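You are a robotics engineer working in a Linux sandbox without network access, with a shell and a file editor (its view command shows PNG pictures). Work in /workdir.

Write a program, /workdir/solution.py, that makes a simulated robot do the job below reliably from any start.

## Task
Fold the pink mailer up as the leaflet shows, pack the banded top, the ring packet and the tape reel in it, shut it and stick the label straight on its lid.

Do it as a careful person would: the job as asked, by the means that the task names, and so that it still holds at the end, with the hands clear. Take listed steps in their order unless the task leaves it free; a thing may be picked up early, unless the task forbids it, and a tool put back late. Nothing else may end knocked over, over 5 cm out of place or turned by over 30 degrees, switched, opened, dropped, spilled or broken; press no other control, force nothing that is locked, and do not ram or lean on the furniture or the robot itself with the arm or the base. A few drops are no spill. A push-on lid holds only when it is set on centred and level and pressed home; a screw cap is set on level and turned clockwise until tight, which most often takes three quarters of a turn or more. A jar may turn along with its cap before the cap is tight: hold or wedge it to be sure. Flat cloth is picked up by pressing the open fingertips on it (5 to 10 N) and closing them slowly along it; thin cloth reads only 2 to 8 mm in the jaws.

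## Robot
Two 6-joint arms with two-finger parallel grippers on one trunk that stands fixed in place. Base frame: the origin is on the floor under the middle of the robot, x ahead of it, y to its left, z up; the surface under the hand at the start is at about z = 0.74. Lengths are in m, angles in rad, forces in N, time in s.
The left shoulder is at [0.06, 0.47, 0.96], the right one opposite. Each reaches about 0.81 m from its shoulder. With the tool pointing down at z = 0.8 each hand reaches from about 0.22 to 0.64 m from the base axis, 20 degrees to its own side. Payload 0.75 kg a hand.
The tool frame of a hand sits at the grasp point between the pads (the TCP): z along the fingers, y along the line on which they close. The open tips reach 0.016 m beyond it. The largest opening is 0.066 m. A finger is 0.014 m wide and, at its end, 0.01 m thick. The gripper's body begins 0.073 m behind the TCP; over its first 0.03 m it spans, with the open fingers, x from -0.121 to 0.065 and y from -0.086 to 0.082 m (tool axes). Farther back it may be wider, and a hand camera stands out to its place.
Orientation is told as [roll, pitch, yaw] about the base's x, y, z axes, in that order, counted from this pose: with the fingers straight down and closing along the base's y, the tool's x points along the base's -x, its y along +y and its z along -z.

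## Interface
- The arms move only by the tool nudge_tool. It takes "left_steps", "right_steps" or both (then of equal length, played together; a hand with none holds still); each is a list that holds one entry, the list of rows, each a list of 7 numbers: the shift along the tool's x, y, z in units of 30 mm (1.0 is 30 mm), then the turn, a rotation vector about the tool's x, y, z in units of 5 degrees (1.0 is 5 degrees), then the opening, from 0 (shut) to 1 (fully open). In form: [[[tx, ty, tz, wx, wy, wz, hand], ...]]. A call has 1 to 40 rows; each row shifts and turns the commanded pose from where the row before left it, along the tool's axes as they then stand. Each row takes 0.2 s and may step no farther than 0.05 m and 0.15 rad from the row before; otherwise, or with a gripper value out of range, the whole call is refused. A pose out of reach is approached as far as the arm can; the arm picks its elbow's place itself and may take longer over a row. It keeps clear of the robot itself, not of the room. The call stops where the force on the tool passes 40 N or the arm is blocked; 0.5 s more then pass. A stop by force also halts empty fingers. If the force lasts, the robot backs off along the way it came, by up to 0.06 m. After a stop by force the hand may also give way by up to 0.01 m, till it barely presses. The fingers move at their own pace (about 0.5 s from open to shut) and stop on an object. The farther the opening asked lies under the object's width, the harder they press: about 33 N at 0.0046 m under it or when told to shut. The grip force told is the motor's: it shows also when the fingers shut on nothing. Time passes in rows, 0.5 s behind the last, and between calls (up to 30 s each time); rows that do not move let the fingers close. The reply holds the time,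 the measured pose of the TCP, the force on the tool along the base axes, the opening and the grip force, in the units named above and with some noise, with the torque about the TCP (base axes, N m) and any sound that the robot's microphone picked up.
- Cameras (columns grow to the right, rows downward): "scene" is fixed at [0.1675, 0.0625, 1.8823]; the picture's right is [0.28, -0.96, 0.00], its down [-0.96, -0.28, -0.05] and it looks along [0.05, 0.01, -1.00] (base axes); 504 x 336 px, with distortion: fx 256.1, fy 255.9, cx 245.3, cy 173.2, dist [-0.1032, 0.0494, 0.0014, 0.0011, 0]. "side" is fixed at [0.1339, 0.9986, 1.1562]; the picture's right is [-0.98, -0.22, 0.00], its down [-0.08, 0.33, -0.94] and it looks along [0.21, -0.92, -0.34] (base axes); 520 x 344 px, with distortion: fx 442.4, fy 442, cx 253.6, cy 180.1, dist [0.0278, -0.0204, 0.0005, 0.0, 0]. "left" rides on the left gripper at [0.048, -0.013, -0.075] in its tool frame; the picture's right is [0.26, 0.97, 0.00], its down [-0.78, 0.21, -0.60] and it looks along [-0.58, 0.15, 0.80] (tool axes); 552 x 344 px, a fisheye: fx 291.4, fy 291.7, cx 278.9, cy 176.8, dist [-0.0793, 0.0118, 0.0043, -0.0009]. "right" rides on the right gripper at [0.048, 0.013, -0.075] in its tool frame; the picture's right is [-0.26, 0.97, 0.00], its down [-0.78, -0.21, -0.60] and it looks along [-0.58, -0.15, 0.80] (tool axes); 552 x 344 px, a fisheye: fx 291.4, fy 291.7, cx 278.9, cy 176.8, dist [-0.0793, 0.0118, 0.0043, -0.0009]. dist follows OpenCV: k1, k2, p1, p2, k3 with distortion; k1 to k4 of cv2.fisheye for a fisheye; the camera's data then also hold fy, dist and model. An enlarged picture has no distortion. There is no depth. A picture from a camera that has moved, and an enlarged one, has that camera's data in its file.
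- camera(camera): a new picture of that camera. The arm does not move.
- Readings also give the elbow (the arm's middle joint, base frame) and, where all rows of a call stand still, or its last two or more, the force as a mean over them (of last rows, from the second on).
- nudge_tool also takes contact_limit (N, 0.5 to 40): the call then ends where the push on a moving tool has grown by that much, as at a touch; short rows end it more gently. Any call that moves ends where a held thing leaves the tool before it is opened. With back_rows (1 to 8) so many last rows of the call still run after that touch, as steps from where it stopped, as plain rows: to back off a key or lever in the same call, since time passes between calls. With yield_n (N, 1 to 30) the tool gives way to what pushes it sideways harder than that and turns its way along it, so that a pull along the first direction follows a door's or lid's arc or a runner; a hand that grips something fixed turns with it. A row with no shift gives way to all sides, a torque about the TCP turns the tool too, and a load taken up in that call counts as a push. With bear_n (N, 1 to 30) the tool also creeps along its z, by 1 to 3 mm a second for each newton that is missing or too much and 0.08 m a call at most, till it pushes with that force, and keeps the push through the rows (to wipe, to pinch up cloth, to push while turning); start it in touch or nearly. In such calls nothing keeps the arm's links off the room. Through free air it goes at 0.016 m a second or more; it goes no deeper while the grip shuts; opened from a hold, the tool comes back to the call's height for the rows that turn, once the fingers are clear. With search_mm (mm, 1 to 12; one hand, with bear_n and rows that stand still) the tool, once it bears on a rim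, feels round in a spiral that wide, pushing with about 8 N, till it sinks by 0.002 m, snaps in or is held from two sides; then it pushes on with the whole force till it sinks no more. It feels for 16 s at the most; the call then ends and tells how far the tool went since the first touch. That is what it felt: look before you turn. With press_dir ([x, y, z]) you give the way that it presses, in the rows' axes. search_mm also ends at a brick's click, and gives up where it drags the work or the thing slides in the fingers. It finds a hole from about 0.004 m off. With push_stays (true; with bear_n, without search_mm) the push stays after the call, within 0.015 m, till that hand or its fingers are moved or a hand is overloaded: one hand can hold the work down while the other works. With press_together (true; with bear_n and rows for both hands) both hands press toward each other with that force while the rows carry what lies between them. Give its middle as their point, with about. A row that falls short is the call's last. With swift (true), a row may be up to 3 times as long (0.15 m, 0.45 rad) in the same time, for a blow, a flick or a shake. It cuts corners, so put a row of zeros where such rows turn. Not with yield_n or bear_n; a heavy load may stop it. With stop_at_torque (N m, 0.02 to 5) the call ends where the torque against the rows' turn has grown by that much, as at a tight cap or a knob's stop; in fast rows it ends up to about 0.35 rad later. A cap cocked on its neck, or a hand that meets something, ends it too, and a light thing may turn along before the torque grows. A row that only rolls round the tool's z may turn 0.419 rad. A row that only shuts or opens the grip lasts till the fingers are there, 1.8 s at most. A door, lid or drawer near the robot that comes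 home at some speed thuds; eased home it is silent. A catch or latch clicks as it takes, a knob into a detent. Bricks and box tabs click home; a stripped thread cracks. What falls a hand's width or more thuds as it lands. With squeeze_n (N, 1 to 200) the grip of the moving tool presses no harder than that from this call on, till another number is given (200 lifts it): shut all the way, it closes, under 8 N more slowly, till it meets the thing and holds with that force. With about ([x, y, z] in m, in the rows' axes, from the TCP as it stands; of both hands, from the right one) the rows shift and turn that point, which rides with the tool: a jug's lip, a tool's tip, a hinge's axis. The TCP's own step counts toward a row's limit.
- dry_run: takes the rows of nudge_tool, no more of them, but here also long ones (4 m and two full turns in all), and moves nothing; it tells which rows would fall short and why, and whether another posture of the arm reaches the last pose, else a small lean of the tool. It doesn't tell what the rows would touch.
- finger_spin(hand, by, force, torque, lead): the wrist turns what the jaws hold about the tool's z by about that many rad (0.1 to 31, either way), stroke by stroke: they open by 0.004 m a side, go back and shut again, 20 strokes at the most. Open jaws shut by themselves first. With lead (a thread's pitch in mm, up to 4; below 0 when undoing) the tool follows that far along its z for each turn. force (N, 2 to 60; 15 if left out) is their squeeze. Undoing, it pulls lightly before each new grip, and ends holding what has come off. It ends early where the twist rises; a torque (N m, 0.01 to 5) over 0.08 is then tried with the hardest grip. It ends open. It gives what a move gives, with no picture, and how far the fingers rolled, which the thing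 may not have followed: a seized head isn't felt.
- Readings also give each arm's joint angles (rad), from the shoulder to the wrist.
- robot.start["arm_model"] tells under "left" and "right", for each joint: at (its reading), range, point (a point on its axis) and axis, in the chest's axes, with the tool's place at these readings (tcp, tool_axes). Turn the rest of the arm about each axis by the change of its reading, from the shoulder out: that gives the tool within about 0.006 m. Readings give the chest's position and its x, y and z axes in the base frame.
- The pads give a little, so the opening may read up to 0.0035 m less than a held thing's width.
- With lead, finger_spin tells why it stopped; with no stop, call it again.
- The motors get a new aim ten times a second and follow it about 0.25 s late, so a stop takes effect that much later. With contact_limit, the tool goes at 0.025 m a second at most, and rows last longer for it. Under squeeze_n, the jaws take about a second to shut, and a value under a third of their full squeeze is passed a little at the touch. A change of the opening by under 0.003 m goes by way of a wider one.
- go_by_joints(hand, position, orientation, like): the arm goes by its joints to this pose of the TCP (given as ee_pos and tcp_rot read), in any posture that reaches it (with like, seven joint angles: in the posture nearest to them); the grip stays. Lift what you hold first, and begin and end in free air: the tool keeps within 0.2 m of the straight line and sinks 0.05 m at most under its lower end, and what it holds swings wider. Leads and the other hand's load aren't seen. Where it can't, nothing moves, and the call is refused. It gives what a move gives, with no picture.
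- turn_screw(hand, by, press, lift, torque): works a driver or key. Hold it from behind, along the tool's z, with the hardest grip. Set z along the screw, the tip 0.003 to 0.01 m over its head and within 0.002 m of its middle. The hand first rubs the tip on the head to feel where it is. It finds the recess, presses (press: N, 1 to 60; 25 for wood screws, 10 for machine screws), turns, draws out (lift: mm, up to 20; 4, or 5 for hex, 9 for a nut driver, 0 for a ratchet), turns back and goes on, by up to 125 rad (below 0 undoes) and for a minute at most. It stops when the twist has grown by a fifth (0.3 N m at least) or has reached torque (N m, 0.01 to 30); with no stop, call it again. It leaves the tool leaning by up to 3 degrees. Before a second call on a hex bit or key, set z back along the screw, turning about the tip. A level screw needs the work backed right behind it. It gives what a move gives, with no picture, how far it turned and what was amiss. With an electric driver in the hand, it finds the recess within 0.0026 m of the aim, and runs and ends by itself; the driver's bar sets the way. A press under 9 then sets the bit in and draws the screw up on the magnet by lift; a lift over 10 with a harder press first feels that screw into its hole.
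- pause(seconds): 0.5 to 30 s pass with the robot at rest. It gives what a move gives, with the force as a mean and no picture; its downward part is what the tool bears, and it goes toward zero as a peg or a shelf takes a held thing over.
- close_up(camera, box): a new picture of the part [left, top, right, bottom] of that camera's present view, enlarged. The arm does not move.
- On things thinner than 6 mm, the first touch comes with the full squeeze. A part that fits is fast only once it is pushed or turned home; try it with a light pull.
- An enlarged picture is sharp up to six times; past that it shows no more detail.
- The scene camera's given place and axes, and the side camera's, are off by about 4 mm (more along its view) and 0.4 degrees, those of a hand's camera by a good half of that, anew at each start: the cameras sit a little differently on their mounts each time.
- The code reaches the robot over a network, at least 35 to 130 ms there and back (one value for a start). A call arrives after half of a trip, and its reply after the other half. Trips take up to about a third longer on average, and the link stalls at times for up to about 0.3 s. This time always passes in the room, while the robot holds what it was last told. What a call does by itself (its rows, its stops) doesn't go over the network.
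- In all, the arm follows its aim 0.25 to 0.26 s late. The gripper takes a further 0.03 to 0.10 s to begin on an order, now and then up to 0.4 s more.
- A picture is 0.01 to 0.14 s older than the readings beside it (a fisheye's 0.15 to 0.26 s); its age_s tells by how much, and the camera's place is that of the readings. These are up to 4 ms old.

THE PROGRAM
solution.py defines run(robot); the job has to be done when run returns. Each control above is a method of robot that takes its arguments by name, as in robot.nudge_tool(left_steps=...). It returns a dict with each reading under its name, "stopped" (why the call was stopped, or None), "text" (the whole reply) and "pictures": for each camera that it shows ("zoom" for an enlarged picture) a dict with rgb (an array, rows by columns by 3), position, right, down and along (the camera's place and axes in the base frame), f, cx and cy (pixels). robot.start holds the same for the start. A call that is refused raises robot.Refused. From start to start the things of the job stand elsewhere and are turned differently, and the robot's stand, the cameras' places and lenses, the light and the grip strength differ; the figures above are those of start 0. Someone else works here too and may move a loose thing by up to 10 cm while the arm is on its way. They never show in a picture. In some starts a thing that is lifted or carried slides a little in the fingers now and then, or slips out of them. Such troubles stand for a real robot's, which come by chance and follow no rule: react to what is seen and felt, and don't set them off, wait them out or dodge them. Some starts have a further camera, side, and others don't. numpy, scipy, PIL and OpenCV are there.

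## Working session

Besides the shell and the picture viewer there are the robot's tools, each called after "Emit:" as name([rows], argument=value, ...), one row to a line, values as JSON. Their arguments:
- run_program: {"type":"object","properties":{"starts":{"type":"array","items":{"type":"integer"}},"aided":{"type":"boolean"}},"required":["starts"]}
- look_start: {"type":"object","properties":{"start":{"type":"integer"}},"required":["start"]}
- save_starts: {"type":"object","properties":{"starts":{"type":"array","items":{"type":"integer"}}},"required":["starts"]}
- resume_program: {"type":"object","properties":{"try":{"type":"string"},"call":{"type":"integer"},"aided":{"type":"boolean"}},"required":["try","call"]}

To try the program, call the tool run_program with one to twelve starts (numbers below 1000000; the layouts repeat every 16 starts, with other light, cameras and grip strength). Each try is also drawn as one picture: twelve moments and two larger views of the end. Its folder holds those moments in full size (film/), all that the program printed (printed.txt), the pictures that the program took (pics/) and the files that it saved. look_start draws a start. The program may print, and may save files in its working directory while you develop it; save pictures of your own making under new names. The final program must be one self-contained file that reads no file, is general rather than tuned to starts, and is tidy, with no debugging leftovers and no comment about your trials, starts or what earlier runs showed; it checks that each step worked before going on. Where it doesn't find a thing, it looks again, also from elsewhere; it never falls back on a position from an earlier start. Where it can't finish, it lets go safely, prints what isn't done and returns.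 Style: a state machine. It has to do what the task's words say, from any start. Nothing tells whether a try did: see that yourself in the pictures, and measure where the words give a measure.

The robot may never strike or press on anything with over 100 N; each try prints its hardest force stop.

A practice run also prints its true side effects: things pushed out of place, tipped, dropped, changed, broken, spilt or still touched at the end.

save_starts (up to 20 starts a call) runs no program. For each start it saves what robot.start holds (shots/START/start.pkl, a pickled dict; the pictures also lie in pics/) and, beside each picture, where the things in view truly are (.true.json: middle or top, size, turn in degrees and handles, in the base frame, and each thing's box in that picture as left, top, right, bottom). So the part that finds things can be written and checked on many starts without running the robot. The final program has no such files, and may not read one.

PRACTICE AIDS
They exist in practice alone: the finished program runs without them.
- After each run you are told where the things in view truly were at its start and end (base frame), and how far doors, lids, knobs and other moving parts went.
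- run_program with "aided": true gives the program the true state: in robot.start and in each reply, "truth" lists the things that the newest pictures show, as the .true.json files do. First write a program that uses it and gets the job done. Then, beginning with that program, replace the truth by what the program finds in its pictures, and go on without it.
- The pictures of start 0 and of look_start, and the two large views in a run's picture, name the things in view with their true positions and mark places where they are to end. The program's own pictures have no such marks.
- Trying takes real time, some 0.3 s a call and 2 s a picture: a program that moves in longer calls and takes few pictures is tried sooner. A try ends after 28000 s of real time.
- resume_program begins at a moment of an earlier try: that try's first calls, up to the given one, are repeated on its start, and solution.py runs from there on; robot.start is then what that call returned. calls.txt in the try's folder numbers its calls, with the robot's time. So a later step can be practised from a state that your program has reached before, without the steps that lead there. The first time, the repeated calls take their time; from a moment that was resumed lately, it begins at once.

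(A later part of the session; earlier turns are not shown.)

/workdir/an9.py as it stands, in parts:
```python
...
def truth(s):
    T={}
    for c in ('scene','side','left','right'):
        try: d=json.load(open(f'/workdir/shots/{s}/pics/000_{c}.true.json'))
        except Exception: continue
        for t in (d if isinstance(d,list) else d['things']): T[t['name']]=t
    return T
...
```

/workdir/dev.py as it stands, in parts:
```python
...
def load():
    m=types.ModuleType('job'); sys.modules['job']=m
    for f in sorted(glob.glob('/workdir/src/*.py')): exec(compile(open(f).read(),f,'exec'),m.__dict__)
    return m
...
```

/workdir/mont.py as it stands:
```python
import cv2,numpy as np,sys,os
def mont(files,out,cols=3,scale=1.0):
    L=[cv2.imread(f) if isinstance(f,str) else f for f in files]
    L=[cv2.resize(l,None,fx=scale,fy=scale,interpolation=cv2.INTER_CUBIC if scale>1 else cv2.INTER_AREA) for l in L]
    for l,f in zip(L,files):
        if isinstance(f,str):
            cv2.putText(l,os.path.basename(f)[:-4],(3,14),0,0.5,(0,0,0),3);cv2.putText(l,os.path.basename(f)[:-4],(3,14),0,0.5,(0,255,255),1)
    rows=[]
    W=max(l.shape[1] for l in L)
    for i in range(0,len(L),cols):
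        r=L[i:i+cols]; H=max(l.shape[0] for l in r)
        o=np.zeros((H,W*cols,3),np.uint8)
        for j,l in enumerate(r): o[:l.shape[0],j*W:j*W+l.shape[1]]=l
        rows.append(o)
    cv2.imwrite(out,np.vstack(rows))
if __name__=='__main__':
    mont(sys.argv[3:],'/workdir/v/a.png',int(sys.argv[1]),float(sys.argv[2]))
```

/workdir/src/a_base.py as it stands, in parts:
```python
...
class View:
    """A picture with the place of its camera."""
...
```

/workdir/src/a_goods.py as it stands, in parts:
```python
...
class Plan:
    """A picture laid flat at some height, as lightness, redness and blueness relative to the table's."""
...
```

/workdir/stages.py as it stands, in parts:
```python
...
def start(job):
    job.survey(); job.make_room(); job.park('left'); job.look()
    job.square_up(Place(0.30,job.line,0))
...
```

```bash
cd /workdir; cat src/a_goods.py
```

```text
# ---------------------------------------------------------------- the goods and the label

BOARD = 0.009
GOODS = {"banded top": (115, 50, 17), "ring packet": (58, 42, 16), "tape reel": (50, 50, 16)}


class Plan:
    """A picture laid flat at some height, as lightness, redness and blueness relative to the table's."""

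    def __init__(self, view, low, high, z, cell):
        self.xs, self.ys = (np.arange(a, b, cell) for a, b in zip(low, high))
        self.cell = cell / MM
        points = np.stack(np.meshgrid(self.xs, self.ys, [z], indexing="ij"), -1)[:, :, 0]
        q = view.project(points)
        self.seen = view.inside(q) & ((points - view.t) @ view.R[:, 2] > 0.02)
        r, g, b = np.log(cv2.GaussianBlur(view.rgb.astype(np.float32), (0, 0), 0.9) + 4).transpose(2, 0, 1)
        channels = (r + g + b) / 3, r - g, b - g
        table = (view.light > 0.6 * np.percentile(view.light, 90)) & (np.abs(r - g - 0.04) < 0.12)
        self.light, self.red, self.blue = (view.sample(c - np.median(c[table]), q) for c in channels)

    def response(self, evidence, pattern):
        return cv2.filter2D((evidence * self.seen).astype(np.float32), -1, pattern.astype(np.float32),
                            borderType=cv2.BORDER_CONSTANT)

    def grid(self, reach, yaw=0.0):
        """The cells of a pattern in mm, along and across a direction."""
        steps = np.arange(-int(reach / self.cell), int(reach / self.cell) + 1) * self.cell
        x, y = np.meshgrid(steps, steps, indexing="ij")
        return x * np.cos(yaw) + y * np.sin(yaw), y * np.cos(yaw) - x * np.sin(yaw)

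    def peak(self, score):
        i, j = np.unravel_index(score.argmax(), score.shape)
        return float(score[i, j]), self.xs[i], self.ys[j]

    def rectangle(self, evidence, length, width, gap=0):
        """The best (score, x, y, yaw) for a rectangle of evidence with none round it nor in a gap across its middle."""
        def attempt(yaw):
            along, across = np.abs(self.grid(np.hypot(length, width) / 2 + 10, yaw))
            out = np.maximum(along - length / 2, across - width / 2)
            inside = ramp(-np.maximum(out, gap / 2 - along if gap else out), -self.cell / 2, self.cell / 2)
            return *self.peak(self.response(evidence, (inside - (1 - inside) * (out < 8)) / inside.sum())), yaw

        best = max(attempt(yaw) for yaw in np.radians(np.arange(0, 180, 8)))
        return max(attempt(best[3] + step) for step in np.radians(np.arange(-5, 5.1, 1)))

    def disc(self, evidence, diameter):
        """The best (score, x, y, 0) for a disc of evidence that is lighter than what is round it."""
        x, y = self.grid(diameter / 2 + 6)
        radius = np.hypot(x, y) + 1e-6
        rim, inside = ramp(np.abs(radius - diameter / 2), 2.5, 1), radius < diameter / 2 - 2
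        slope = np.gradient(cv2.GaussianBlur(self.light, (0, 0), 1.2 / self.cell), self.cell)
        steep = np.hypot(*slope) + 0.01
        edge = -sum(self.response(s / steep, rim * d / radius / rim.sum()) for s, d in zip(slope, (x, y)))
        return *self.peak(edge * self.response(evidence, inside / inside.sum())), 0.0


def corners(low, high, z):
    return np.array([(x, y, z) for x in (low[0], high[0]) for y in (low[1], high[1])], float)


def ramp(x, zero, one):
    return np.clip((x - zero) / (one - zero), 0, 1)


def find_good(view, name, low, high, z, cell=0.002):
    """Where one of the goods lies between two corners, and its turn; None if it does not show."""
    plan, (length, width, _) = Plan(view, low, high, z, cell), GOODS[name]
    if name == "banded top":
        gold = ramp(plan.blue, -0.09, -0.16) * ramp(plan.red, 0.24, 0.18) * ramp(plan.red, -0.12, -0.05)
        found = plan.rectangle(gold * ramp(plan.light, -1.2, -0.9), length, width, gap=42)
    elif name == "ring packet":
        found = plan.rectangle(ramp(plan.blue, 0.01, 0.05) * ramp(plan.red, -0.08, -0.18), length, width)
    else:
        white = ramp(plan.light, -0.4, -0.2) * ramp(np.abs(plan.red), 0.14, 0.09) * ramp(plan.blue, -0.12, -0.07)
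        found = plan.disc(white, width)
    find_good.score = found[0]
    return vec(*found[1:]) if found[0] > 0.35 else None


def on_board(view, point):
    """Whether the green board shows at a point."""
    plan = Plan(view, point - 0.008, point + 0.008, TABLE + BOARD, MM)
    return (plan.red[plan.seen] < -0.18).sum() > 0.15 * plan.seen.sum()


def board_edge(plan):
    """The least y at which the green board shows."""
    green = cv2.erode(((plan.red < -0.18) & (plan.blue < 0) & plan.seen).astype(np.uint8), np.ones((3, 3), np.uint8))
    columns = np.flatnonzero(green[plan.xs < 0.5].sum(0) > 2)
    return plan.ys[columns[0] - 1] if len(columns) else np.inf


def footprint(name, spot):
    half = vec(*GOODS[name][:2]) * MM / 2
    return corners(-half, half, 0) @ rot_z(spot[2]).T + vec(*spot[:2], 0)


def free_spot(plan, name, spot, others, least_y):
    """The level, empty place nearest to a thing at which it lies beyond `least_y` and there is room for the fingers."""
    radius = np.hypot(*GOODS[name][:2]) * MM / 2
    disc = np.hypot(*plan.grid(radius / MM + 8)) < radius / MM + 8
    green = plan.response(plan.red < -0.18, disc / disc.sum())
    bare = plan.response((np.abs(plan.red) < 0.1) & (np.abs(plan.blue) < 0.1), disc / disc.sum())
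    x, y = np.meshgrid(plan.xs, plan.ys, indexing="ij")
    cost = np.hypot(x - spot[0], y - spot[1]) + 3 * (1 - np.maximum(green, bare))
    for other, at in others.items():
        cost += 5 * np.maximum(0, radius + np.hypot(*GOODS[other][:2]) * MM / 2 + 0.02 - np.hypot(x - at[0], y - at[1]))
    cost[(y < least_y + radius) | (y > 0.58) | (x < 0.28) | (x > 0.5)] = np.inf
    i, j = np.unravel_index(cost.argmin(), cost.shape)
    return vec(x[i, j], y[i, j], TABLE + 0.003 + BOARD * (green[i, j] > 0.1))


FEEDER_TOP = TABLE + 0.075
LABEL_PINCH = (17, -35)
LABEL_DROOP = np.radians(2)


def find_label(view, low, high, cell=0.002, yaws=np.arange(-42, 43, 6)):
    """The place of the label on its dark feeder, with v along it toward its top line; None if it does not show."""
    plan = Plan(view, low, high, FEEDER_TOP, cell)
    bright = ramp(plan.light, -0.75, -0.3) - 0.5

    def attempt(yaw):
        v, u = plan.grid(125, yaw)
        label = ramp(np.maximum(np.abs(u) - 30, np.abs(v) - 42.5), plan.cell / 2, -plan.cell / 2)
        top = (np.abs(u) < 54) & (v > -12) & (v < 70)
        return *plan.peak(plan.response(bright, top * (2 * label - 1) / top.sum())), yaw

    best = max(attempt(yaw) for yaw in np.radians(yaws))
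    best = max(attempt(best[3] + step) for step in np.radians(np.arange(-4, 4.1, 1)))
    find_label.score = best[0]
    return Place(*best[1:]) if best[0] > 0.38 else None


def label_outline():
    t = np.linspace(-0.9, 0.9, 25)
    sides = [(np.c_[30 * s + 0 * t, 42.5 * t], (s, 0)) for s in (1, -1)] + [(np.c_[30 * t, 42.5 * s + 0 * t], (0, s)) for s in (1, -1)]
    return np.concatenate([P for P, _ in sides]), np.concatenate([np.tile([*N, 0], (len(t), 1)) for _, N in sides])


def fit_label(view, place, centre, slope):
    """The label over the pink lid, near `centre` in the mailer's frame and rising by `slope` along u and v.
    Gives how far it is off along u and v (mm) and its turn, or None if it does not show."""
    P, N = label_outline()
    P = np.c_[P / np.sqrt(1 + slope ** 2), P / np.sqrt(1 + slope ** 2) @ slope]

    def outline(x):
        return place.at(P @ rot_z(x[2]).T + centre + [x[0], x[1], 0])

    x = np.zeros(3)
    for reach in (24, 12, 6, 4):
        seen, edge, normal = view.match_outline(outline(x), -N @ (place.R @ rot_z(x[2])).T, reach)
        if seen.sum() < 30:
            return None
        fit = least_squares(lambda y: np.r_[((view.project(outline(y)[seen]) - edge) * normal).sum(1), y * [0.05, 0.05, 2]],
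                            x, loss="cauchy", f_scale=reach / 6, x_scale=[1, 1, 0.02])
        x = fit.x
    fit_label.n = (np.abs(fit.fun[:-3]) < 1.5).sum()
    return x if (np.abs(fit.fun[:-3]) < 1.5).sum() > 35 else None
```

```bash
cd /workdir; sed -n 300,498p src/c_job.py; cat ex1.py; ls runs | tail -5; cat sh.py
```

```text
        self.folds["back"] = 78
        self.swing_fork(15, 78)
        snap(self, "78")
        self.folds["back"] = 30
        self.swing_fork(78, 20)
        self.leave_fork(20)
        self.slide(0.37, self.place.x[1])
        self.unpin()

    def crease_back(self, angle):
        """Fold the back wall over to this angle."""
        rest = self.folds["back"]
        self.enter_fork(rest - 10)
        self.folds["back"] = angle
        self.swing_fork(rest - 10, angle)
        snap(self, "over")
        self.body.call("pause", seconds=20)
        self.folds["back"] = 80
        self.swing_fork(angle, 68)
        self.leave_fork(68)

    def push_back(self, x):
        """Push the mailer away to x and square, with both fingertips of a hand at the foot of its back wall."""
        hand, R = "left" if self.place.x[1] > 0 else "right", tool(-90, 40)
        self.fly(hand, vec(0, -20, 120), R)
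        self.go(hand, dict(p=vec(0, 28, 16), R=R, grip=1), free=True)
        self.place = Place(x, self.place.x[1], 0)
        self.go(hand, dict(p=vec(0, 44, 16), R=R, speed=0.04), dict(p=vec(0, -20, 120)), free=True)
        self.park(hand)

    def crease_front(self, angle):
        """Push the front wall over to this angle."""
        def push(a):
            R = pad_tool(-90, np.interp(a, [50, 110], [10, 32]), 8, 90)
            if a < 65:
                p = self.point("front", (30, -121.3), {"front": a}) - pad_corner(R, 0.5, -EY)
                p = p + R[:, 2] * np.interp(a, [12, 22], [10, 17])
            else:
                p = against(R, {"front": a}, ["front"], (25, -104), 1, 0.5)
            along = vec(0, cosd(a), -sind(a))
            return dict(p=p, R=R, grip=0.5, speed=0.06, force=along * np.interp(a, [25, 55], [4, 0]))

        rest = self.folds["front"]
        entry = dict(push(rest), force=0 * EZ)
        self.fly("right", entry["p"] + [0, -8, 80], entry["R"])
        self.go("right", dict(entry, p=entry["p"] + [0, -8, 30]), dict(entry, p=entry["p"] + [0, -8, 0]), free=True)
        self.go("right", dict(push(rest), rows=3), *[push(a) for a in np.linspace(rest, 70, 7)[1:]])
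        snap(self, "70")
        self.folds["front"] = angle
        self.go("right", *[push(a) for a in np.linspace(70, angle, 9)[1:]], free=True)
        snap(self, "over")
        self.body.call("pause", seconds=20)
        self.folds["front"] = 80
        leave = push(68)
        self.go("right", *[push(a) for a in np.linspace(angle, 68, 7)[1:]], dict(p=leave["p"] - 50 * leave["R"][:, 2]),
                dict(p=vec(190, -100, 150)), free=True)

    # -- the ears and the side walls

    def fold_ear(self, hand, wall, angle=116):
        """Push an ear in with the shut fingers, low down, so that its wall stays as it stands."""
        ear = wall + " ear"

        def push(a):
            R = tool(np.interp(a, [0, 80], [10, -20]) if wall == "back" else -20, 50, 10)
            uv = (113, 62 if wall == "back" else -62)
            return dict(p=against(R, {**self.folds, "right " + ear: a}, ["right " + ear], uv), R=R, grip=0, speed=0.06)

        entry, last = push(0), push(angle)
        aside = entry["p"] + [0, 12 if wall == "back" else -12, 0]
        if self.tip(hand)[2] > 150:
            self.fly(hand, aside + [60, 0, 70], entry["R"])
        self.go(hand, dict(entry, p=aside + [35, 0, 35], speed=0.1), dict(entry, p=aside), free=True)
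        self.folds[hand + " " + ear] = angle
        self.go(hand, *[push(a) for a in np.linspace(0, angle, 9)], dict(rows=5), free=True)
        snap(self, "ear")
        self.folds[hand + " " + ear] = 60
        self.go(hand, push(60), dict(p=push(60)["p"] + [45, 0, 25]), free=True)

    def spread_ears(self, hand):
        """Push in between two folded ears and spread the fingers, so that the ears stay in by themselves."""
        R = tool(-12, 52)
        self.go(hand, dict(p=vec(150, -10, 70), R=R, grip=0.62), dict(p=vec(122, 0, 22)), free=True)
        self.folds.update({hand + " front ear": 147, hand + " back ear": 147})
        self.go(hand, dict(p=vec(52, 0, 18), speed=0.05), dict(grip=0.82, rows=4), dict(rows=8))
        snap(self, "spread")
        self.folds.update({hand + " front ear": 84, hand + " back ear": 84})
        self.go(hand, dict(grip=0.55), dict(p=vec(115, 0, 24), speed=0.05), dict(p=vec(170, -20, 100)), free=True)

    def fold_ears(self, hand):
        self.pin_flap(other(hand))
        self.look(back=(60, 100), front=(60, 100))
        for wall in ("back", "front"):
            self.fold_ear(hand, wall)
        self.spread_ears(hand)

    def erect(self, hand, wall):
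        """Push a long wall in from outside until it is upright."""
        R, panel, uv = (tool(-10, 30), "front", (35, -110)) if wall == "front" else (tool(20, 60), "right wing", (86, 138))
        away = EY if wall == "back" else -EY

        def touch(a):
            return against(R, {wall: a}, [panel], uv)

        rest = self.folds[wall]
        aside = vec(20, 0, 50) if wall == "front" else vec(85, 10, 20)
        self.fly(hand, touch(rest) + 12 * away + aside + [40, 0, 60], R)
        self.go(hand, dict(p=touch(rest) + 12 * away + aside, R=R, grip=0), dict(p=touch(rest) + 12 * away), free=True)
        self.folds[wall] = 95
        self.go(hand, dict(p=touch(95), speed=0.04), dict(rows=3))
        snap(self, "erect")
        self.folds[wall] = 86
        self.go(hand, dict(p=touch(86) + 14 * away, speed=0.04), dict(p=touch(86) + 14 * away + aside),
                dict(p=touch(86) + 14 * away + aside + [40, 0, 60], speed=0.12), free=True)

    def raise_side(self, hand):
        """Take a side flap by its end and stand it upright, which leaves it standing half way."""
        def held(outer, top):
            folds = {"right outer": outer, "right top": top / 2, "right inner": top / 2}
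            return dict(p=self.point("right inner", (215, -22), folds), R=pad_tool(0, 90 - outer - top), speed=0.06)

        self.pinch_flap(hand)
        self.folds.update({hand + " outer": 88, hand + " top": 8, hand + " inner": 8, hand + " front ear": 88, hand + " back ear": 88})
        self.go(hand, *[held(*x) for x in np.linspace((10, 52), (88, 4), 8)[1:]], dict(rows=5))
        snap(self, "upright")
        self.folds.update({hand + " outer": 45})
        self.go(hand, *[held(*x) for x in np.linspace((88, 4), (48, 22), 4)[1:]], dict(grip=0.5))
        self.go(hand, dict(p=self.tip(hand) + [25, 0, 45]), free=True)

    def die(self, u, w, lean, grip, spin=0, **rest):
        """The hand over a side wall, with the end of its outer pad at u and w; `spin` turns it about the inner pad."""
        R = pad_tool(0, lean, -4, 90)
        inner = vec(u, -16, w) - 66 * grip * R[:, 1] * np.sign(R[0, 1])
        R = R @ rot_z(np.radians(spin))
        return dict(p=inner + 33 * grip * R[:, 1] * np.sign(R[0, 1]), R=R, grip=grip, **{"speed": 0.05, **rest})

    def fly_die(self, hand, *pose):
        way = self.die(*pose)
        self.fly(hand, way["p"], way["R"], vec(1, 0.5, 1.5, 0, 1, -2.5))

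    def roll_side(self, hand):
        """Push a side flap up and roll its inner wall over with one finger, while the other backs its outer wall,
        then press the two together and slide the tab into its slot. Tells whether it clicked."""
        die = self.die
        self.fly_die(hand, 280, 190, 33, 1, 55)
        self.go(hand, die(265, 120, 33, 1, 55, speed=0.1), die(255, 56, 33, 1, 55, speed=0.1), free=True)
        self.folds.update({hand + " outer": 90, hand + " top": 65, hand + " inner": 65})
        self.go(hand, die(135, 54, 33, 1, 28), die(92, 42, 25, 0.9, 10), die(85, 36, 0, 0.7), die(85, 20, 0, 0.58), free=True)
        snap(self, "deep")
        self.folds.update({hand + " top": 82, hand + " inner": 98})
        clicks = self.body.clicks
        for _ in range(3):
            self.go(hand, die(85, 22, 0, 0.35, rows=3), die(84.5, 25, 0, 0.14, rows=3), dict(grip=0), dict(rows=2),
                    squeeze_n=200)
            self.go(hand, dict(rows=3), die(82, 20, 0, 0, force=-15 * EZ, rows=6), dict(rows=3), squeeze_n=6)
            snap(self, "shut")
            self.go(hand, dict(force=0 * EZ), die(85, 22, 0, 0.35), squeeze_n=200)
            if self.body.clicks > clicks:
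                break
        self.go(hand, dict(grip=0.5), die(96, 100, 0, 0.5, speed=0.08), free=True)
        return self.body.clicks > clicks

    def hold_side(self, hand):
        """Press on top of a rolled side wall with both fingertips."""
        self.pin(hand, vec(75, -14, 80), tool(0, 36), 0.72, 14, 25)

    def carry(self, hand, goal):
        """Take the mailer by a rolled side wall and slide it to a place."""
        self.fly_die(hand, 96, 170, 0, 0.5)
        self.go(hand, self.die(96, 100, 0, 0.5, speed=0.1), self.die(96, 45, 0, 0.5), free=True)
        self.go(hand, dict(grip=0), dict(rows=2))
        path = [Place(*x) for x in np.linspace(self.place.x, goal.x, 5)[1:]]
        self.place = goal
        self.go(hand, *[self.die(80, 46, 0, 0, place=place) for place in path], dict(grip=0.5), dict(rows=2),
                self.die(96, 100, 0, 0.5), free=True)

    # -- packing

    def goods_views(self):
        """Pictures of the table, first its left side, with the left arm out of the way; each with its corners."""
        self.body.jump("left", vec(0.16, 0.62, 1.05), rot_z(0.9) @ DOWN)
        for low, high in (((0.19, 0.14), (0.62, 0.72)), ((0.19, -0.35), (0.62, 0.3))):
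            yield self.body.from_above(corners(low, high, TABLE), 0), low, high

    def search(self, name):
        """Look over the table for one of the goods."""
        for view, low, high in self.goods_views():
            spot = find_good(view, name, low, high, TABLE + 0.014)
            if spot is not None:
                return spot
        return None

    def make_room(self):
        """Choose the line on which the blank fits between the feeder and the board, and move goods that are in the way."""
        label = self.search_label()
        self.park("right")
        if label is None:
            raise Trouble("the label was not found")
        self.feeder = label.at(corners((-60, -20), (60, 100), 0))[:, 1].max()
from stages import *
def edge(job,h):
    f=true_folds(job.body.robot.truth); R,t=panel_frames({k:f.get(k,0) for k in (h+' outer',h+' top',h+' inner')})[h+' inner']
    e=R@vec(SIGN[h]*232.8,0,CARD/2)+t
    return 'o%.1f t%.1f i%.1f'%tuple(f.get(h+k,-9) for k in (' outer',' top',' inner')),abs(e[0]),e[2]
def trial(job,hand,theta,N,mode,grip=0.85,top=12,rows=10,down=0,speed=0.06):
    self=job; v=-22
    arm, ed, R, push = self.arms[hand], (232.8, v), pad_tool(0, theta), -N * EX
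    start = vec(*ed, -1) - pad_corner(R, grip, EX)
    def raised(a):
        shift = self.point("right inner", ed, {"right top": a}) - self.point("right inner", ed, {})
        return dict(p=start + shift, speed=speed, force=panel_frames({"right top": a})["right inner"][0] @ push* np.interp(a, [20, 45], [1, 0.5]))
    def tell(tag):
        s,u,w=edge(job,hand); c=job.tip(hand)+(start-vec(*ed,-1))*-1
        print('   %-6s %s edge u%.1f w%.1f | low u%.1f w%.1f d%.1f dw%.1f F%s'%(tag,s,u,w,c[0],c[2],c[2]-w,(arm.width-unloaded)/MM,np.round(arm.load).astype(int)))
        return w
    print('trial',hand,theta,N,mode,speed)
    self.go(hand, dict(p=start + [6, 0, 10], R=R, grip=grip), free=True)
    self.body.settle(hand); unloaded=arm.width
    self.go(hand, dict(p=start + 6 * EX, speed=0.02), dict(force=-down * EZ)); tell('down')
    self.go(hand, dict(p=start - 2 * EX, force=push - down * EZ, rows=3)); tell('push')
    self.go(hand, dict(p=start + [-2, 0, 7], force=push, rows=rows), raised(top))
    if tell('up')>8:
        if mode=='one': self.go(hand, *[raised(a) for a in np.linspace(18, 48, 5)],free=True); w=tell('48')
        else:
            for a in (17,22,30,39,48):
                self.go(hand,raised(a)); w=tell(str(a))
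                if w<8: break
    self.go(hand,dict(p=job.tip(hand) + [26, 0, 0], force=0 * EZ), dict(p=start + [14, 0, 25]), free=True)
    return tell('off')>10
def run(robot):
    sys.stdout=open('notes.txt','w',buffering=1)
    job=watch(find_ckpt(robot,'start')); job.nocheck=True
    for hand in HANDS:
        job.park(hand); job.pin(other(hand), vec(0, -15, 6), tool(0, 33), 0, 14); job.look()
        job.fly(hand, vec(215, -22, 90), pad_tool(0, 8))
        for a,k in ([((8,7,'one'),{})]*2 if hand=='left' else [])+[((4,7,'steps'),dict(speed=0.02))]*3+[((4,11,'steps'),dict(speed=0.02))]:
            if trial(job,hand,*a,**k): break
        job.unpin(); job.park('left'); job.park('right')
090_start27
090_start30
091_start23
092_start23
093_start26
# montage of the snapshots of the newest run:  sh.py cols scale [pattern] [run]
import sys,glob,os
from mont import mont
D=sys.argv[4] if len(sys.argv)>4 else max(glob.glob('/workdir/runs/*'),key=os.path.getmtime)
pat=sys.argv[3] if len(sys.argv)>3 else 's*'
F=sorted(sum([glob.glob(f'{D}/{p}.png') for p in pat.split(',')],[])); print(D,len(F))
if not F: F=[D+"/film.png"]
mont(F,'/workdir/v/a.png',int(sys.argv[1]),float(sys.argv[2]))
```

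```bash
cd /workdir; cat t13.py; cat runs/093_start26/notes.txt | cut -c1-150 | head -60; ls runs/090_start19 runs/090_start19/pics | head -120 | tr '\n' ' '
```

```text
from dev import *
import an9
ims=[]
for s in range(16):
    st=pickle.load(open(f'shots/{s}/start.pkl','rb')); v=View(st['pictures']['scene'])
    xs,ys=np.arange(0.80,0.05,-0.003),np.arange(0.7,-0.7,-0.003)
    P=np.stack(np.meshgrid(xs,ys,[TABLE],indexing='ij'),-1)[:,:,0]; q=v.project(P).astype(np.float32)
    im=cv2.remap(v.rgb[:,:,::-1],q[...,0],q[...,1],cv2.INTER_LINEAR); im=np.clip(im*(200/np.percentile(im,90)),0,255).astype(np.uint8)
    for x in (0.13,0.18,0.23,0.6,0.65,0.7):
        i=int(round((0.80-x)/0.003)); im[i,::8]=(0,255,255); im[i,1::8]=(0,0,255)
    T=an9.truth(s); T=T if isinstance(T,dict) else {t['name']:t for t in T}
    cv2.putText(im,'%d label x %.3f'%(s,T['label']['centre'][0]),(3,12),0,0.45,(0,255,255),1); ims.append(im)
cv2.imwrite('v/a.png',np.vstack([np.hstack(ims[i:i+4]) for i in range(0,16,4)]))
restored /workdir/runs/090_start26/ck_start.pkl 54
  look [0.8 1.9 0.1] 0.98 {}
trial left 8 7 one 0.06
   down   o0.0 t0.0 i-0.0 edge u232.8 w1.4 | low u239.5 w-1.2 d-2.5 dw0.0 F[-1  1  3]
   push   o0.0 t-0.0 i-0.0 edge u232.8 w1.4 | low u232.9 w-1.3 d-2.6 dw1.4 F[-3 12  3]
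   up     o0.0 t0.9 i1.0 edge u232.8 w3.8 | low u223.2 w16.0 d12.2 dw0.4 F[-1  0 -6]
   off    o0.0 t0.9 i1.0 edge u232.8 w3.8 | low u247.0 w22.8 d19.0 dw0.4 F[ 0  0 -6]
trial left 8 7 one 0.06
   down   o0.0 t0.9 i1.0 edge u232.8 w3.8 | low u237.3 w-0.6 d-4.4 dw0.0 F[-2  2  3]
   push   o0.1 t0.8 i0.8 edge u232.8 w3.7 | low u232.7 w-1.1 d-4.7 dw0.8 F[-4 11  3]
   up     o0.3 t5.7 i5.7 edge u231.3 w16.6 | low u231.3 w12.7 d-3.9 dw0.7 F[ 1  6 -5]
   48     o0.4 t26.0 i22.9 edge u207.8 w57.8 | low u208.3 w53.6 d-4.2 dw0.3 F[ 0  3 -5]
   off    o0.0 t7.4 i6.2 edge u230.8 w18.6 | low u245.3 w24.1 d5.5 dw-0.3 F[ 2 -1  4]
  look [ 0.6  0.4 -0.2] 0.98 {}
trial right 4 7 steps 0.02
   down   o0.0 t0.1 i0.0 edge u232.8 w1.5 | low u238.2 w-1.4 d-2.9 dw0.2 F[-4 -4  7]
   push   o0.0 t-0.0 i-0.0 edge u232.8 w1.4 | low u232.4 w-0.6 d-1.9 dw1.7 F[ -5 -14   6]
   up     o0.0 t5.2 i5.3 edge u231.6 w14.7 | low u231.3 w12.5 d-2.2 dw1.6 F[ 1 -6 -5]
   17     o0.0 t8.2 i8.3 edge u229.9 w22.1 | low u229.5 w20.7 d-1.4 dw0.9 F[ 0 -6 -6]
   22     o0.0 t10.3 i10.5 edge u228.1 w27.4 | low u228.1 w25.5 d-1.8 dw1.0 F[ 1 -6 -5]
   30     o0.6 t-0.6 i-0.5 edge u232.8 w1.5 | low u216.8 w36.6 d35.1 dw0.4 F[ 0  1 -6]
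   off    o0.6 t-0.6 i-0.5 edge u232.8 w1.5 | low u248.0 w22.7 d21.1 dw0.4 F[0 0 2]
trial right 4 7 steps 0.02
   down   o0.6 t-0.6 i-0.5 edge u232.8 w1.5 | low u237.8 w-1.4 d-2.9 dw-0.2 F[-3 -2  5]
   push   o0.6 t-0.6 i-0.5 edge u232.8 w1.5 | low u232.4 w-1.3 d-2.8 dw1.5 F[ -5 -15   6]
   up     o0.0 t5.0 i5.2 edge u231.7 w14.3 | low u231.0 w12.2 d-2.1 dw1.0 F[ 1 -6 -6]
   17     o0.0 t7.5 i7.8 edge u230.3 w20.7 | low u230.0 w19.0 d-1.7 dw0.8 F[ 0 -7 -5]
   22     o0.0 t10.0 i10.5 edge u228.3 w27.0 | low u228.0 w25.3 d-1.7 dw0.8 F[ 0 -7 -5]
   30     o0.5 t-0.5 i-0.3 edge u232.8 w1.6 | low u215.8 w37.7 d36.1 dw-0.1 F[ 0  1 -5]
   off    o0.5 t-0.5 i-0.3 edge u232.8 w1.6 | low u246.4 w23.5 d21.9 dw-0.1 F[0 1 3]
trial right 4 7 steps 0.02
   down   o0.5 t-0.5 i-0.3 edge u232.8 w1.6 | low u237.8 w-0.7 d-2.3 dw0.0 F[-2 -3  4]
   push   o0.4 t-0.5 i-0.3 edge u232.8 w1.4 | low u232.6 w-1.3 d-2.7 dw1.2 F[ -4 -13   8]
   up     o0.0 t5.1 i5.3 edge u231.6 w14.6 | low u231.8 w12.7 d-1.8 dw1.0 F[ 1 -6 -5]
   17     o0.0 t8.0 i8.2 edge u230.0 w21.8 | low u229.6 w20.2 d-1.6 dw0.8 F[ 1 -6 -5]
   22     o0.0 t10.1 i10.3 edge u228.3 w26.9 | low u228.4 w25.2 d-1.7 dw0.8 F[-1 -7 -5]
   30     o0.0 t14.1 i14.2 edge u224.3 w36.1 | low u224.6 w34.1 d-2.0 dw0.5 F[-1 -6 -5]
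   39     o0.6 t-0.7 i-0.5 edge u232.8 w1.4 | low u212.1 w45.7 d44.3 dw-0.1 F[ 0  0 -6]
   off    o0.6 t-0.7 i-0.5 edge u232.8 w1.4 | low u246.2 w23.4 d22.0 dw-0.1 F[-1  1  3]
trial right 4 11 steps 0.02
   down   o0.6 t-0.6 i-0.5 edge u232.8 w1.5 | low u238.7 w-1.0 d-2.5 dw0.2 F[-4 -4  5]
   push   o0.6 t-0.6 i-0.5 edge u232.8 w1.5 | low u231.6 w-0.6 d-2.1 dw2.3 F[ -6 -19   8]
   up     o4.0 t0.4 i0.1 edge u232.4 w12.4 | low u231.0 w10.7 d-1.8 dw1.8 F[ 2 -9 -6]
   17     o-0.0 t7.0 i7.6 edge u230.5 w19.8 | low u229.7 w18.3 d-1.5 dw1.2 F[  0 -10  -5]
   22     o-0.0 t9.3 i10.2 edge u228.7 w25.7 | low u228.1 w24.4 d-1.4 dw1.2 F[  0 -10  -5]
   30     o-0.0 t13.4 i14.5 edge u224.5 w35.6 | low u223.6 w34.3 d-1.2 dw1.1 F[ 0 -9 -2]
   39     o0.5 t-1.6 i1.0 edge u232.8 w1.7 | low u208.6 w45.7 d44.0 dw0.0 F[ 1  1 -5]
   off    o0.5 t-1.6 i1.0 edge u232.8 w1.7 | low u244.2 w24.3 d22.6 dw0.0 F[1 0 3]
runs/090_start19: calls.txt ck_back.pkl ck_ears.pkl ck_label.pkl ck_left.pkl ck_lifted.pkl ck_packed.pkl ck_raised.pkl ck_raised2.pkl ck_right.pkl ck_shut.pkl ck_start.pkl ck_walls.pkl ck_wings.pkl film film.png log.txt notes.txt pics printed.txt s01_pinched_side.png s02_forked_side.png s03_pinned_side.png s04_front_side.png s05_free_side.png s06_78_side.png s07_over_side.png s08_70_side.png s09_over_side.png s10_ear_side.png s11_ear_side.png s12_spread_side.png s13_ear_side.png s14_ear_side.png s15_spread_side.png s16_erect_side.png s17_erect_side.png s18_upright_side.png s19_deep_side.png s20_shut_side.png s21_shut_side.png s22_shut_side.png s23_upright_side.png s24_deep_side.png s25_shut_side.png s26_shut_side.png s27_in_left.pkl s27_in_left.png s27_in_side.png s28_in_left.pkl s28_in_left.png s28_in_side.png s29_in_left.pkl s29_in_left.png s29_in_side.png s30_tuck_side.png s31_rolled_side.png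 s32_pinch_side.png s33_wing_side.png s34_pinch_side.png s35_wing_side.png s36_pressed_side.png s37_home_side.png s38_end_scene.pkl s38_end_scene.png s38_end_side.png solution.py  runs/090_start19/pics: 000_left.json 000_left.png 000_right.json 000_right.png 000_scene.json 000_scene.png 000_side.json 000_side.png 016_scene.json 016_scene.png 017_zoom.json 017_zoom.png 020_left.json 020_left.png 023_left.json 023_left.png 026_left.json 026_left.png 028_left.json 028_left.png 031_left.json 031_left.png 033_left.json 033_left.png 038_right.json 038_right.png 041_right.json 041_right.png 044_right.json 044_right.png 046_right.json 046_right.png 049_right.json 049_right.png 051_right.json 051_right.png 056_zoom.json 056_zoom.png 059_zoom.json 059_zoom.png 062_zoom.json 062_zoom.png 068_zoom.json 068_zoom.png 074_zoom.json 074_zoom.png 082_zoom.json 082_zoom.png 098_side.json 098_side.png 
```

```bash
cd /workdir; cat > t14.py <<'EOF'
from dev import *
import an9
for s in range(16):
    st=pickle.load(open(f'shots/{s}/start.pkl','rb')); v=View(st['pictures']['scene'])
    plan=Plan(v,(0.12,-0.25),(0.36,0.2),TABLE,0.005)
    T=an9.truth(s); T=T if isinstance(T,dict) else {t['name']:t for t in T}
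    bare=(np.abs(plan.red)<0.1)&(np.abs(plan.blue)<0.1)&(plan.light>-0.35)
    print(s,'%.3f'%(T['label']['centre'][0]-0.128),'cam %.2f'%v.t[0],''.join('%d'%min(9,x*10) for x in bare.mean(1)),' '.join('%.1f'%x for x in np.median(plan.light,1)[::4]))
EOF
python t14.py; python t13.py
```

```text
0 0.148 cam 0.17 000000000002222111122222222223333333444445556766 -0.8 -0.8 -0.7 -0.3 -0.1 -0.0 -0.0 0.0 0.0 -0.1 -0.0 0.1
1 0.201 cam -0.03 000000000000000065554333333332222211000000000122 -1.0 -1.0 -1.0 -1.0 -0.2 -0.2 -0.1 -0.1 -0.1 -0.1 -0.8 -0.7
2 0.146 cam 0.06 000000000002222222333333333322111111111000000000 -1.1 -1.0 -1.0 -0.4 -0.4 -0.3 -0.3 -0.2 -0.1 -0.2 -0.5 -0.4
3 0.196 cam 0.16 000000000000000014444433333333333333333333333333 -1.1 -1.1 -1.1 -1.0 -0.5 -0.5 -0.4 -0.3 -0.2 -0.1 -0.1 -0.0
4 0.200 cam -0.08 000000000000000000333322222222222233333333222111 -0.9 -0.9 -0.9 -0.8 -0.8 -0.2 -0.2 -0.2 -0.1 -0.0 -0.0 -0.0
5 0.197 cam 0.17 000000000000000498777655443210000000000000000000 -1.1 -1.0 -1.0 -0.7 -0.1 -0.0 -0.1 -0.1 -0.1 -0.0 -0.2 -0.4
6 0.197 cam 0.17 000000000000000099998876655444333333222222222222 -1.1 -1.1 -1.0 -0.9 -0.1 0.0 0.0 -0.2 -0.1 -1.0 -0.9 -0.8
7 0.147 cam 0.17 000000000000379888777654433332222222222122222222 -0.8 -0.8 -0.7 -0.5 0.1 0.1 -0.1 -0.1 -0.0 -0.0 0.0 0.1
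8 0.198 cam 0.20 000000000000000003332221111110111111110000000000 -1.0 -1.1 -1.1 -0.8 -0.6 -0.5 -0.4 -0.4 -0.3 -0.6 -0.7 -0.6
9 0.247 cam 0.19 000000000000000000000000001111110000011222222333 -1.1 -1.1 -1.0 -0.9 -0.7 -0.9 -0.8 -0.2 -0.6 -0.6 -0.4 -0.1
10 0.146 cam 0.17 000000000000059887777765422100000011122233333333 -0.8 -0.8 -0.8 -0.7 0.0 0.0 -0.1 -0.1 -0.1 -0.2 -0.2 -0.0
11 0.197 cam 0.19 000000000000001287776655554443333332222333333333 -1.0 -1.0 -1.0 -0.6 -0.2 -0.2 -0.3 -0.3 -0.2 -0.1 -0.1 -0.0
12 0.146 cam 0.14 000000000000356554333222211111222233333332211000 -1.1 -1.1 -1.1 -0.5 -0.3 -0.4 -0.3 -0.3 -0.2 -0.1 -0.1 -0.1
13 0.146 cam 0.06 000000000000000455444333321100000000000000000000 -0.7 -0.7 -0.7 -0.6 0.0 -0.1 -0.1 -0.0 0.0 0.1 0.1 0.1
14 0.197 cam -0.05 000000000000000017776544333333333333333322211110 -1.0 -1.0 -1.0 -1.1 -0.5 -0.0 0.0 0.0 0.1 0.1 0.1 0.1
15 0.246 cam 0.25 000000000000000000000000123221000001111111111112 -1.3 -1.2 -1.2 -1.1 -1.2 -1.2 -0.4 -0.2 -1.2 -0.6 -0.6 -0.4
```

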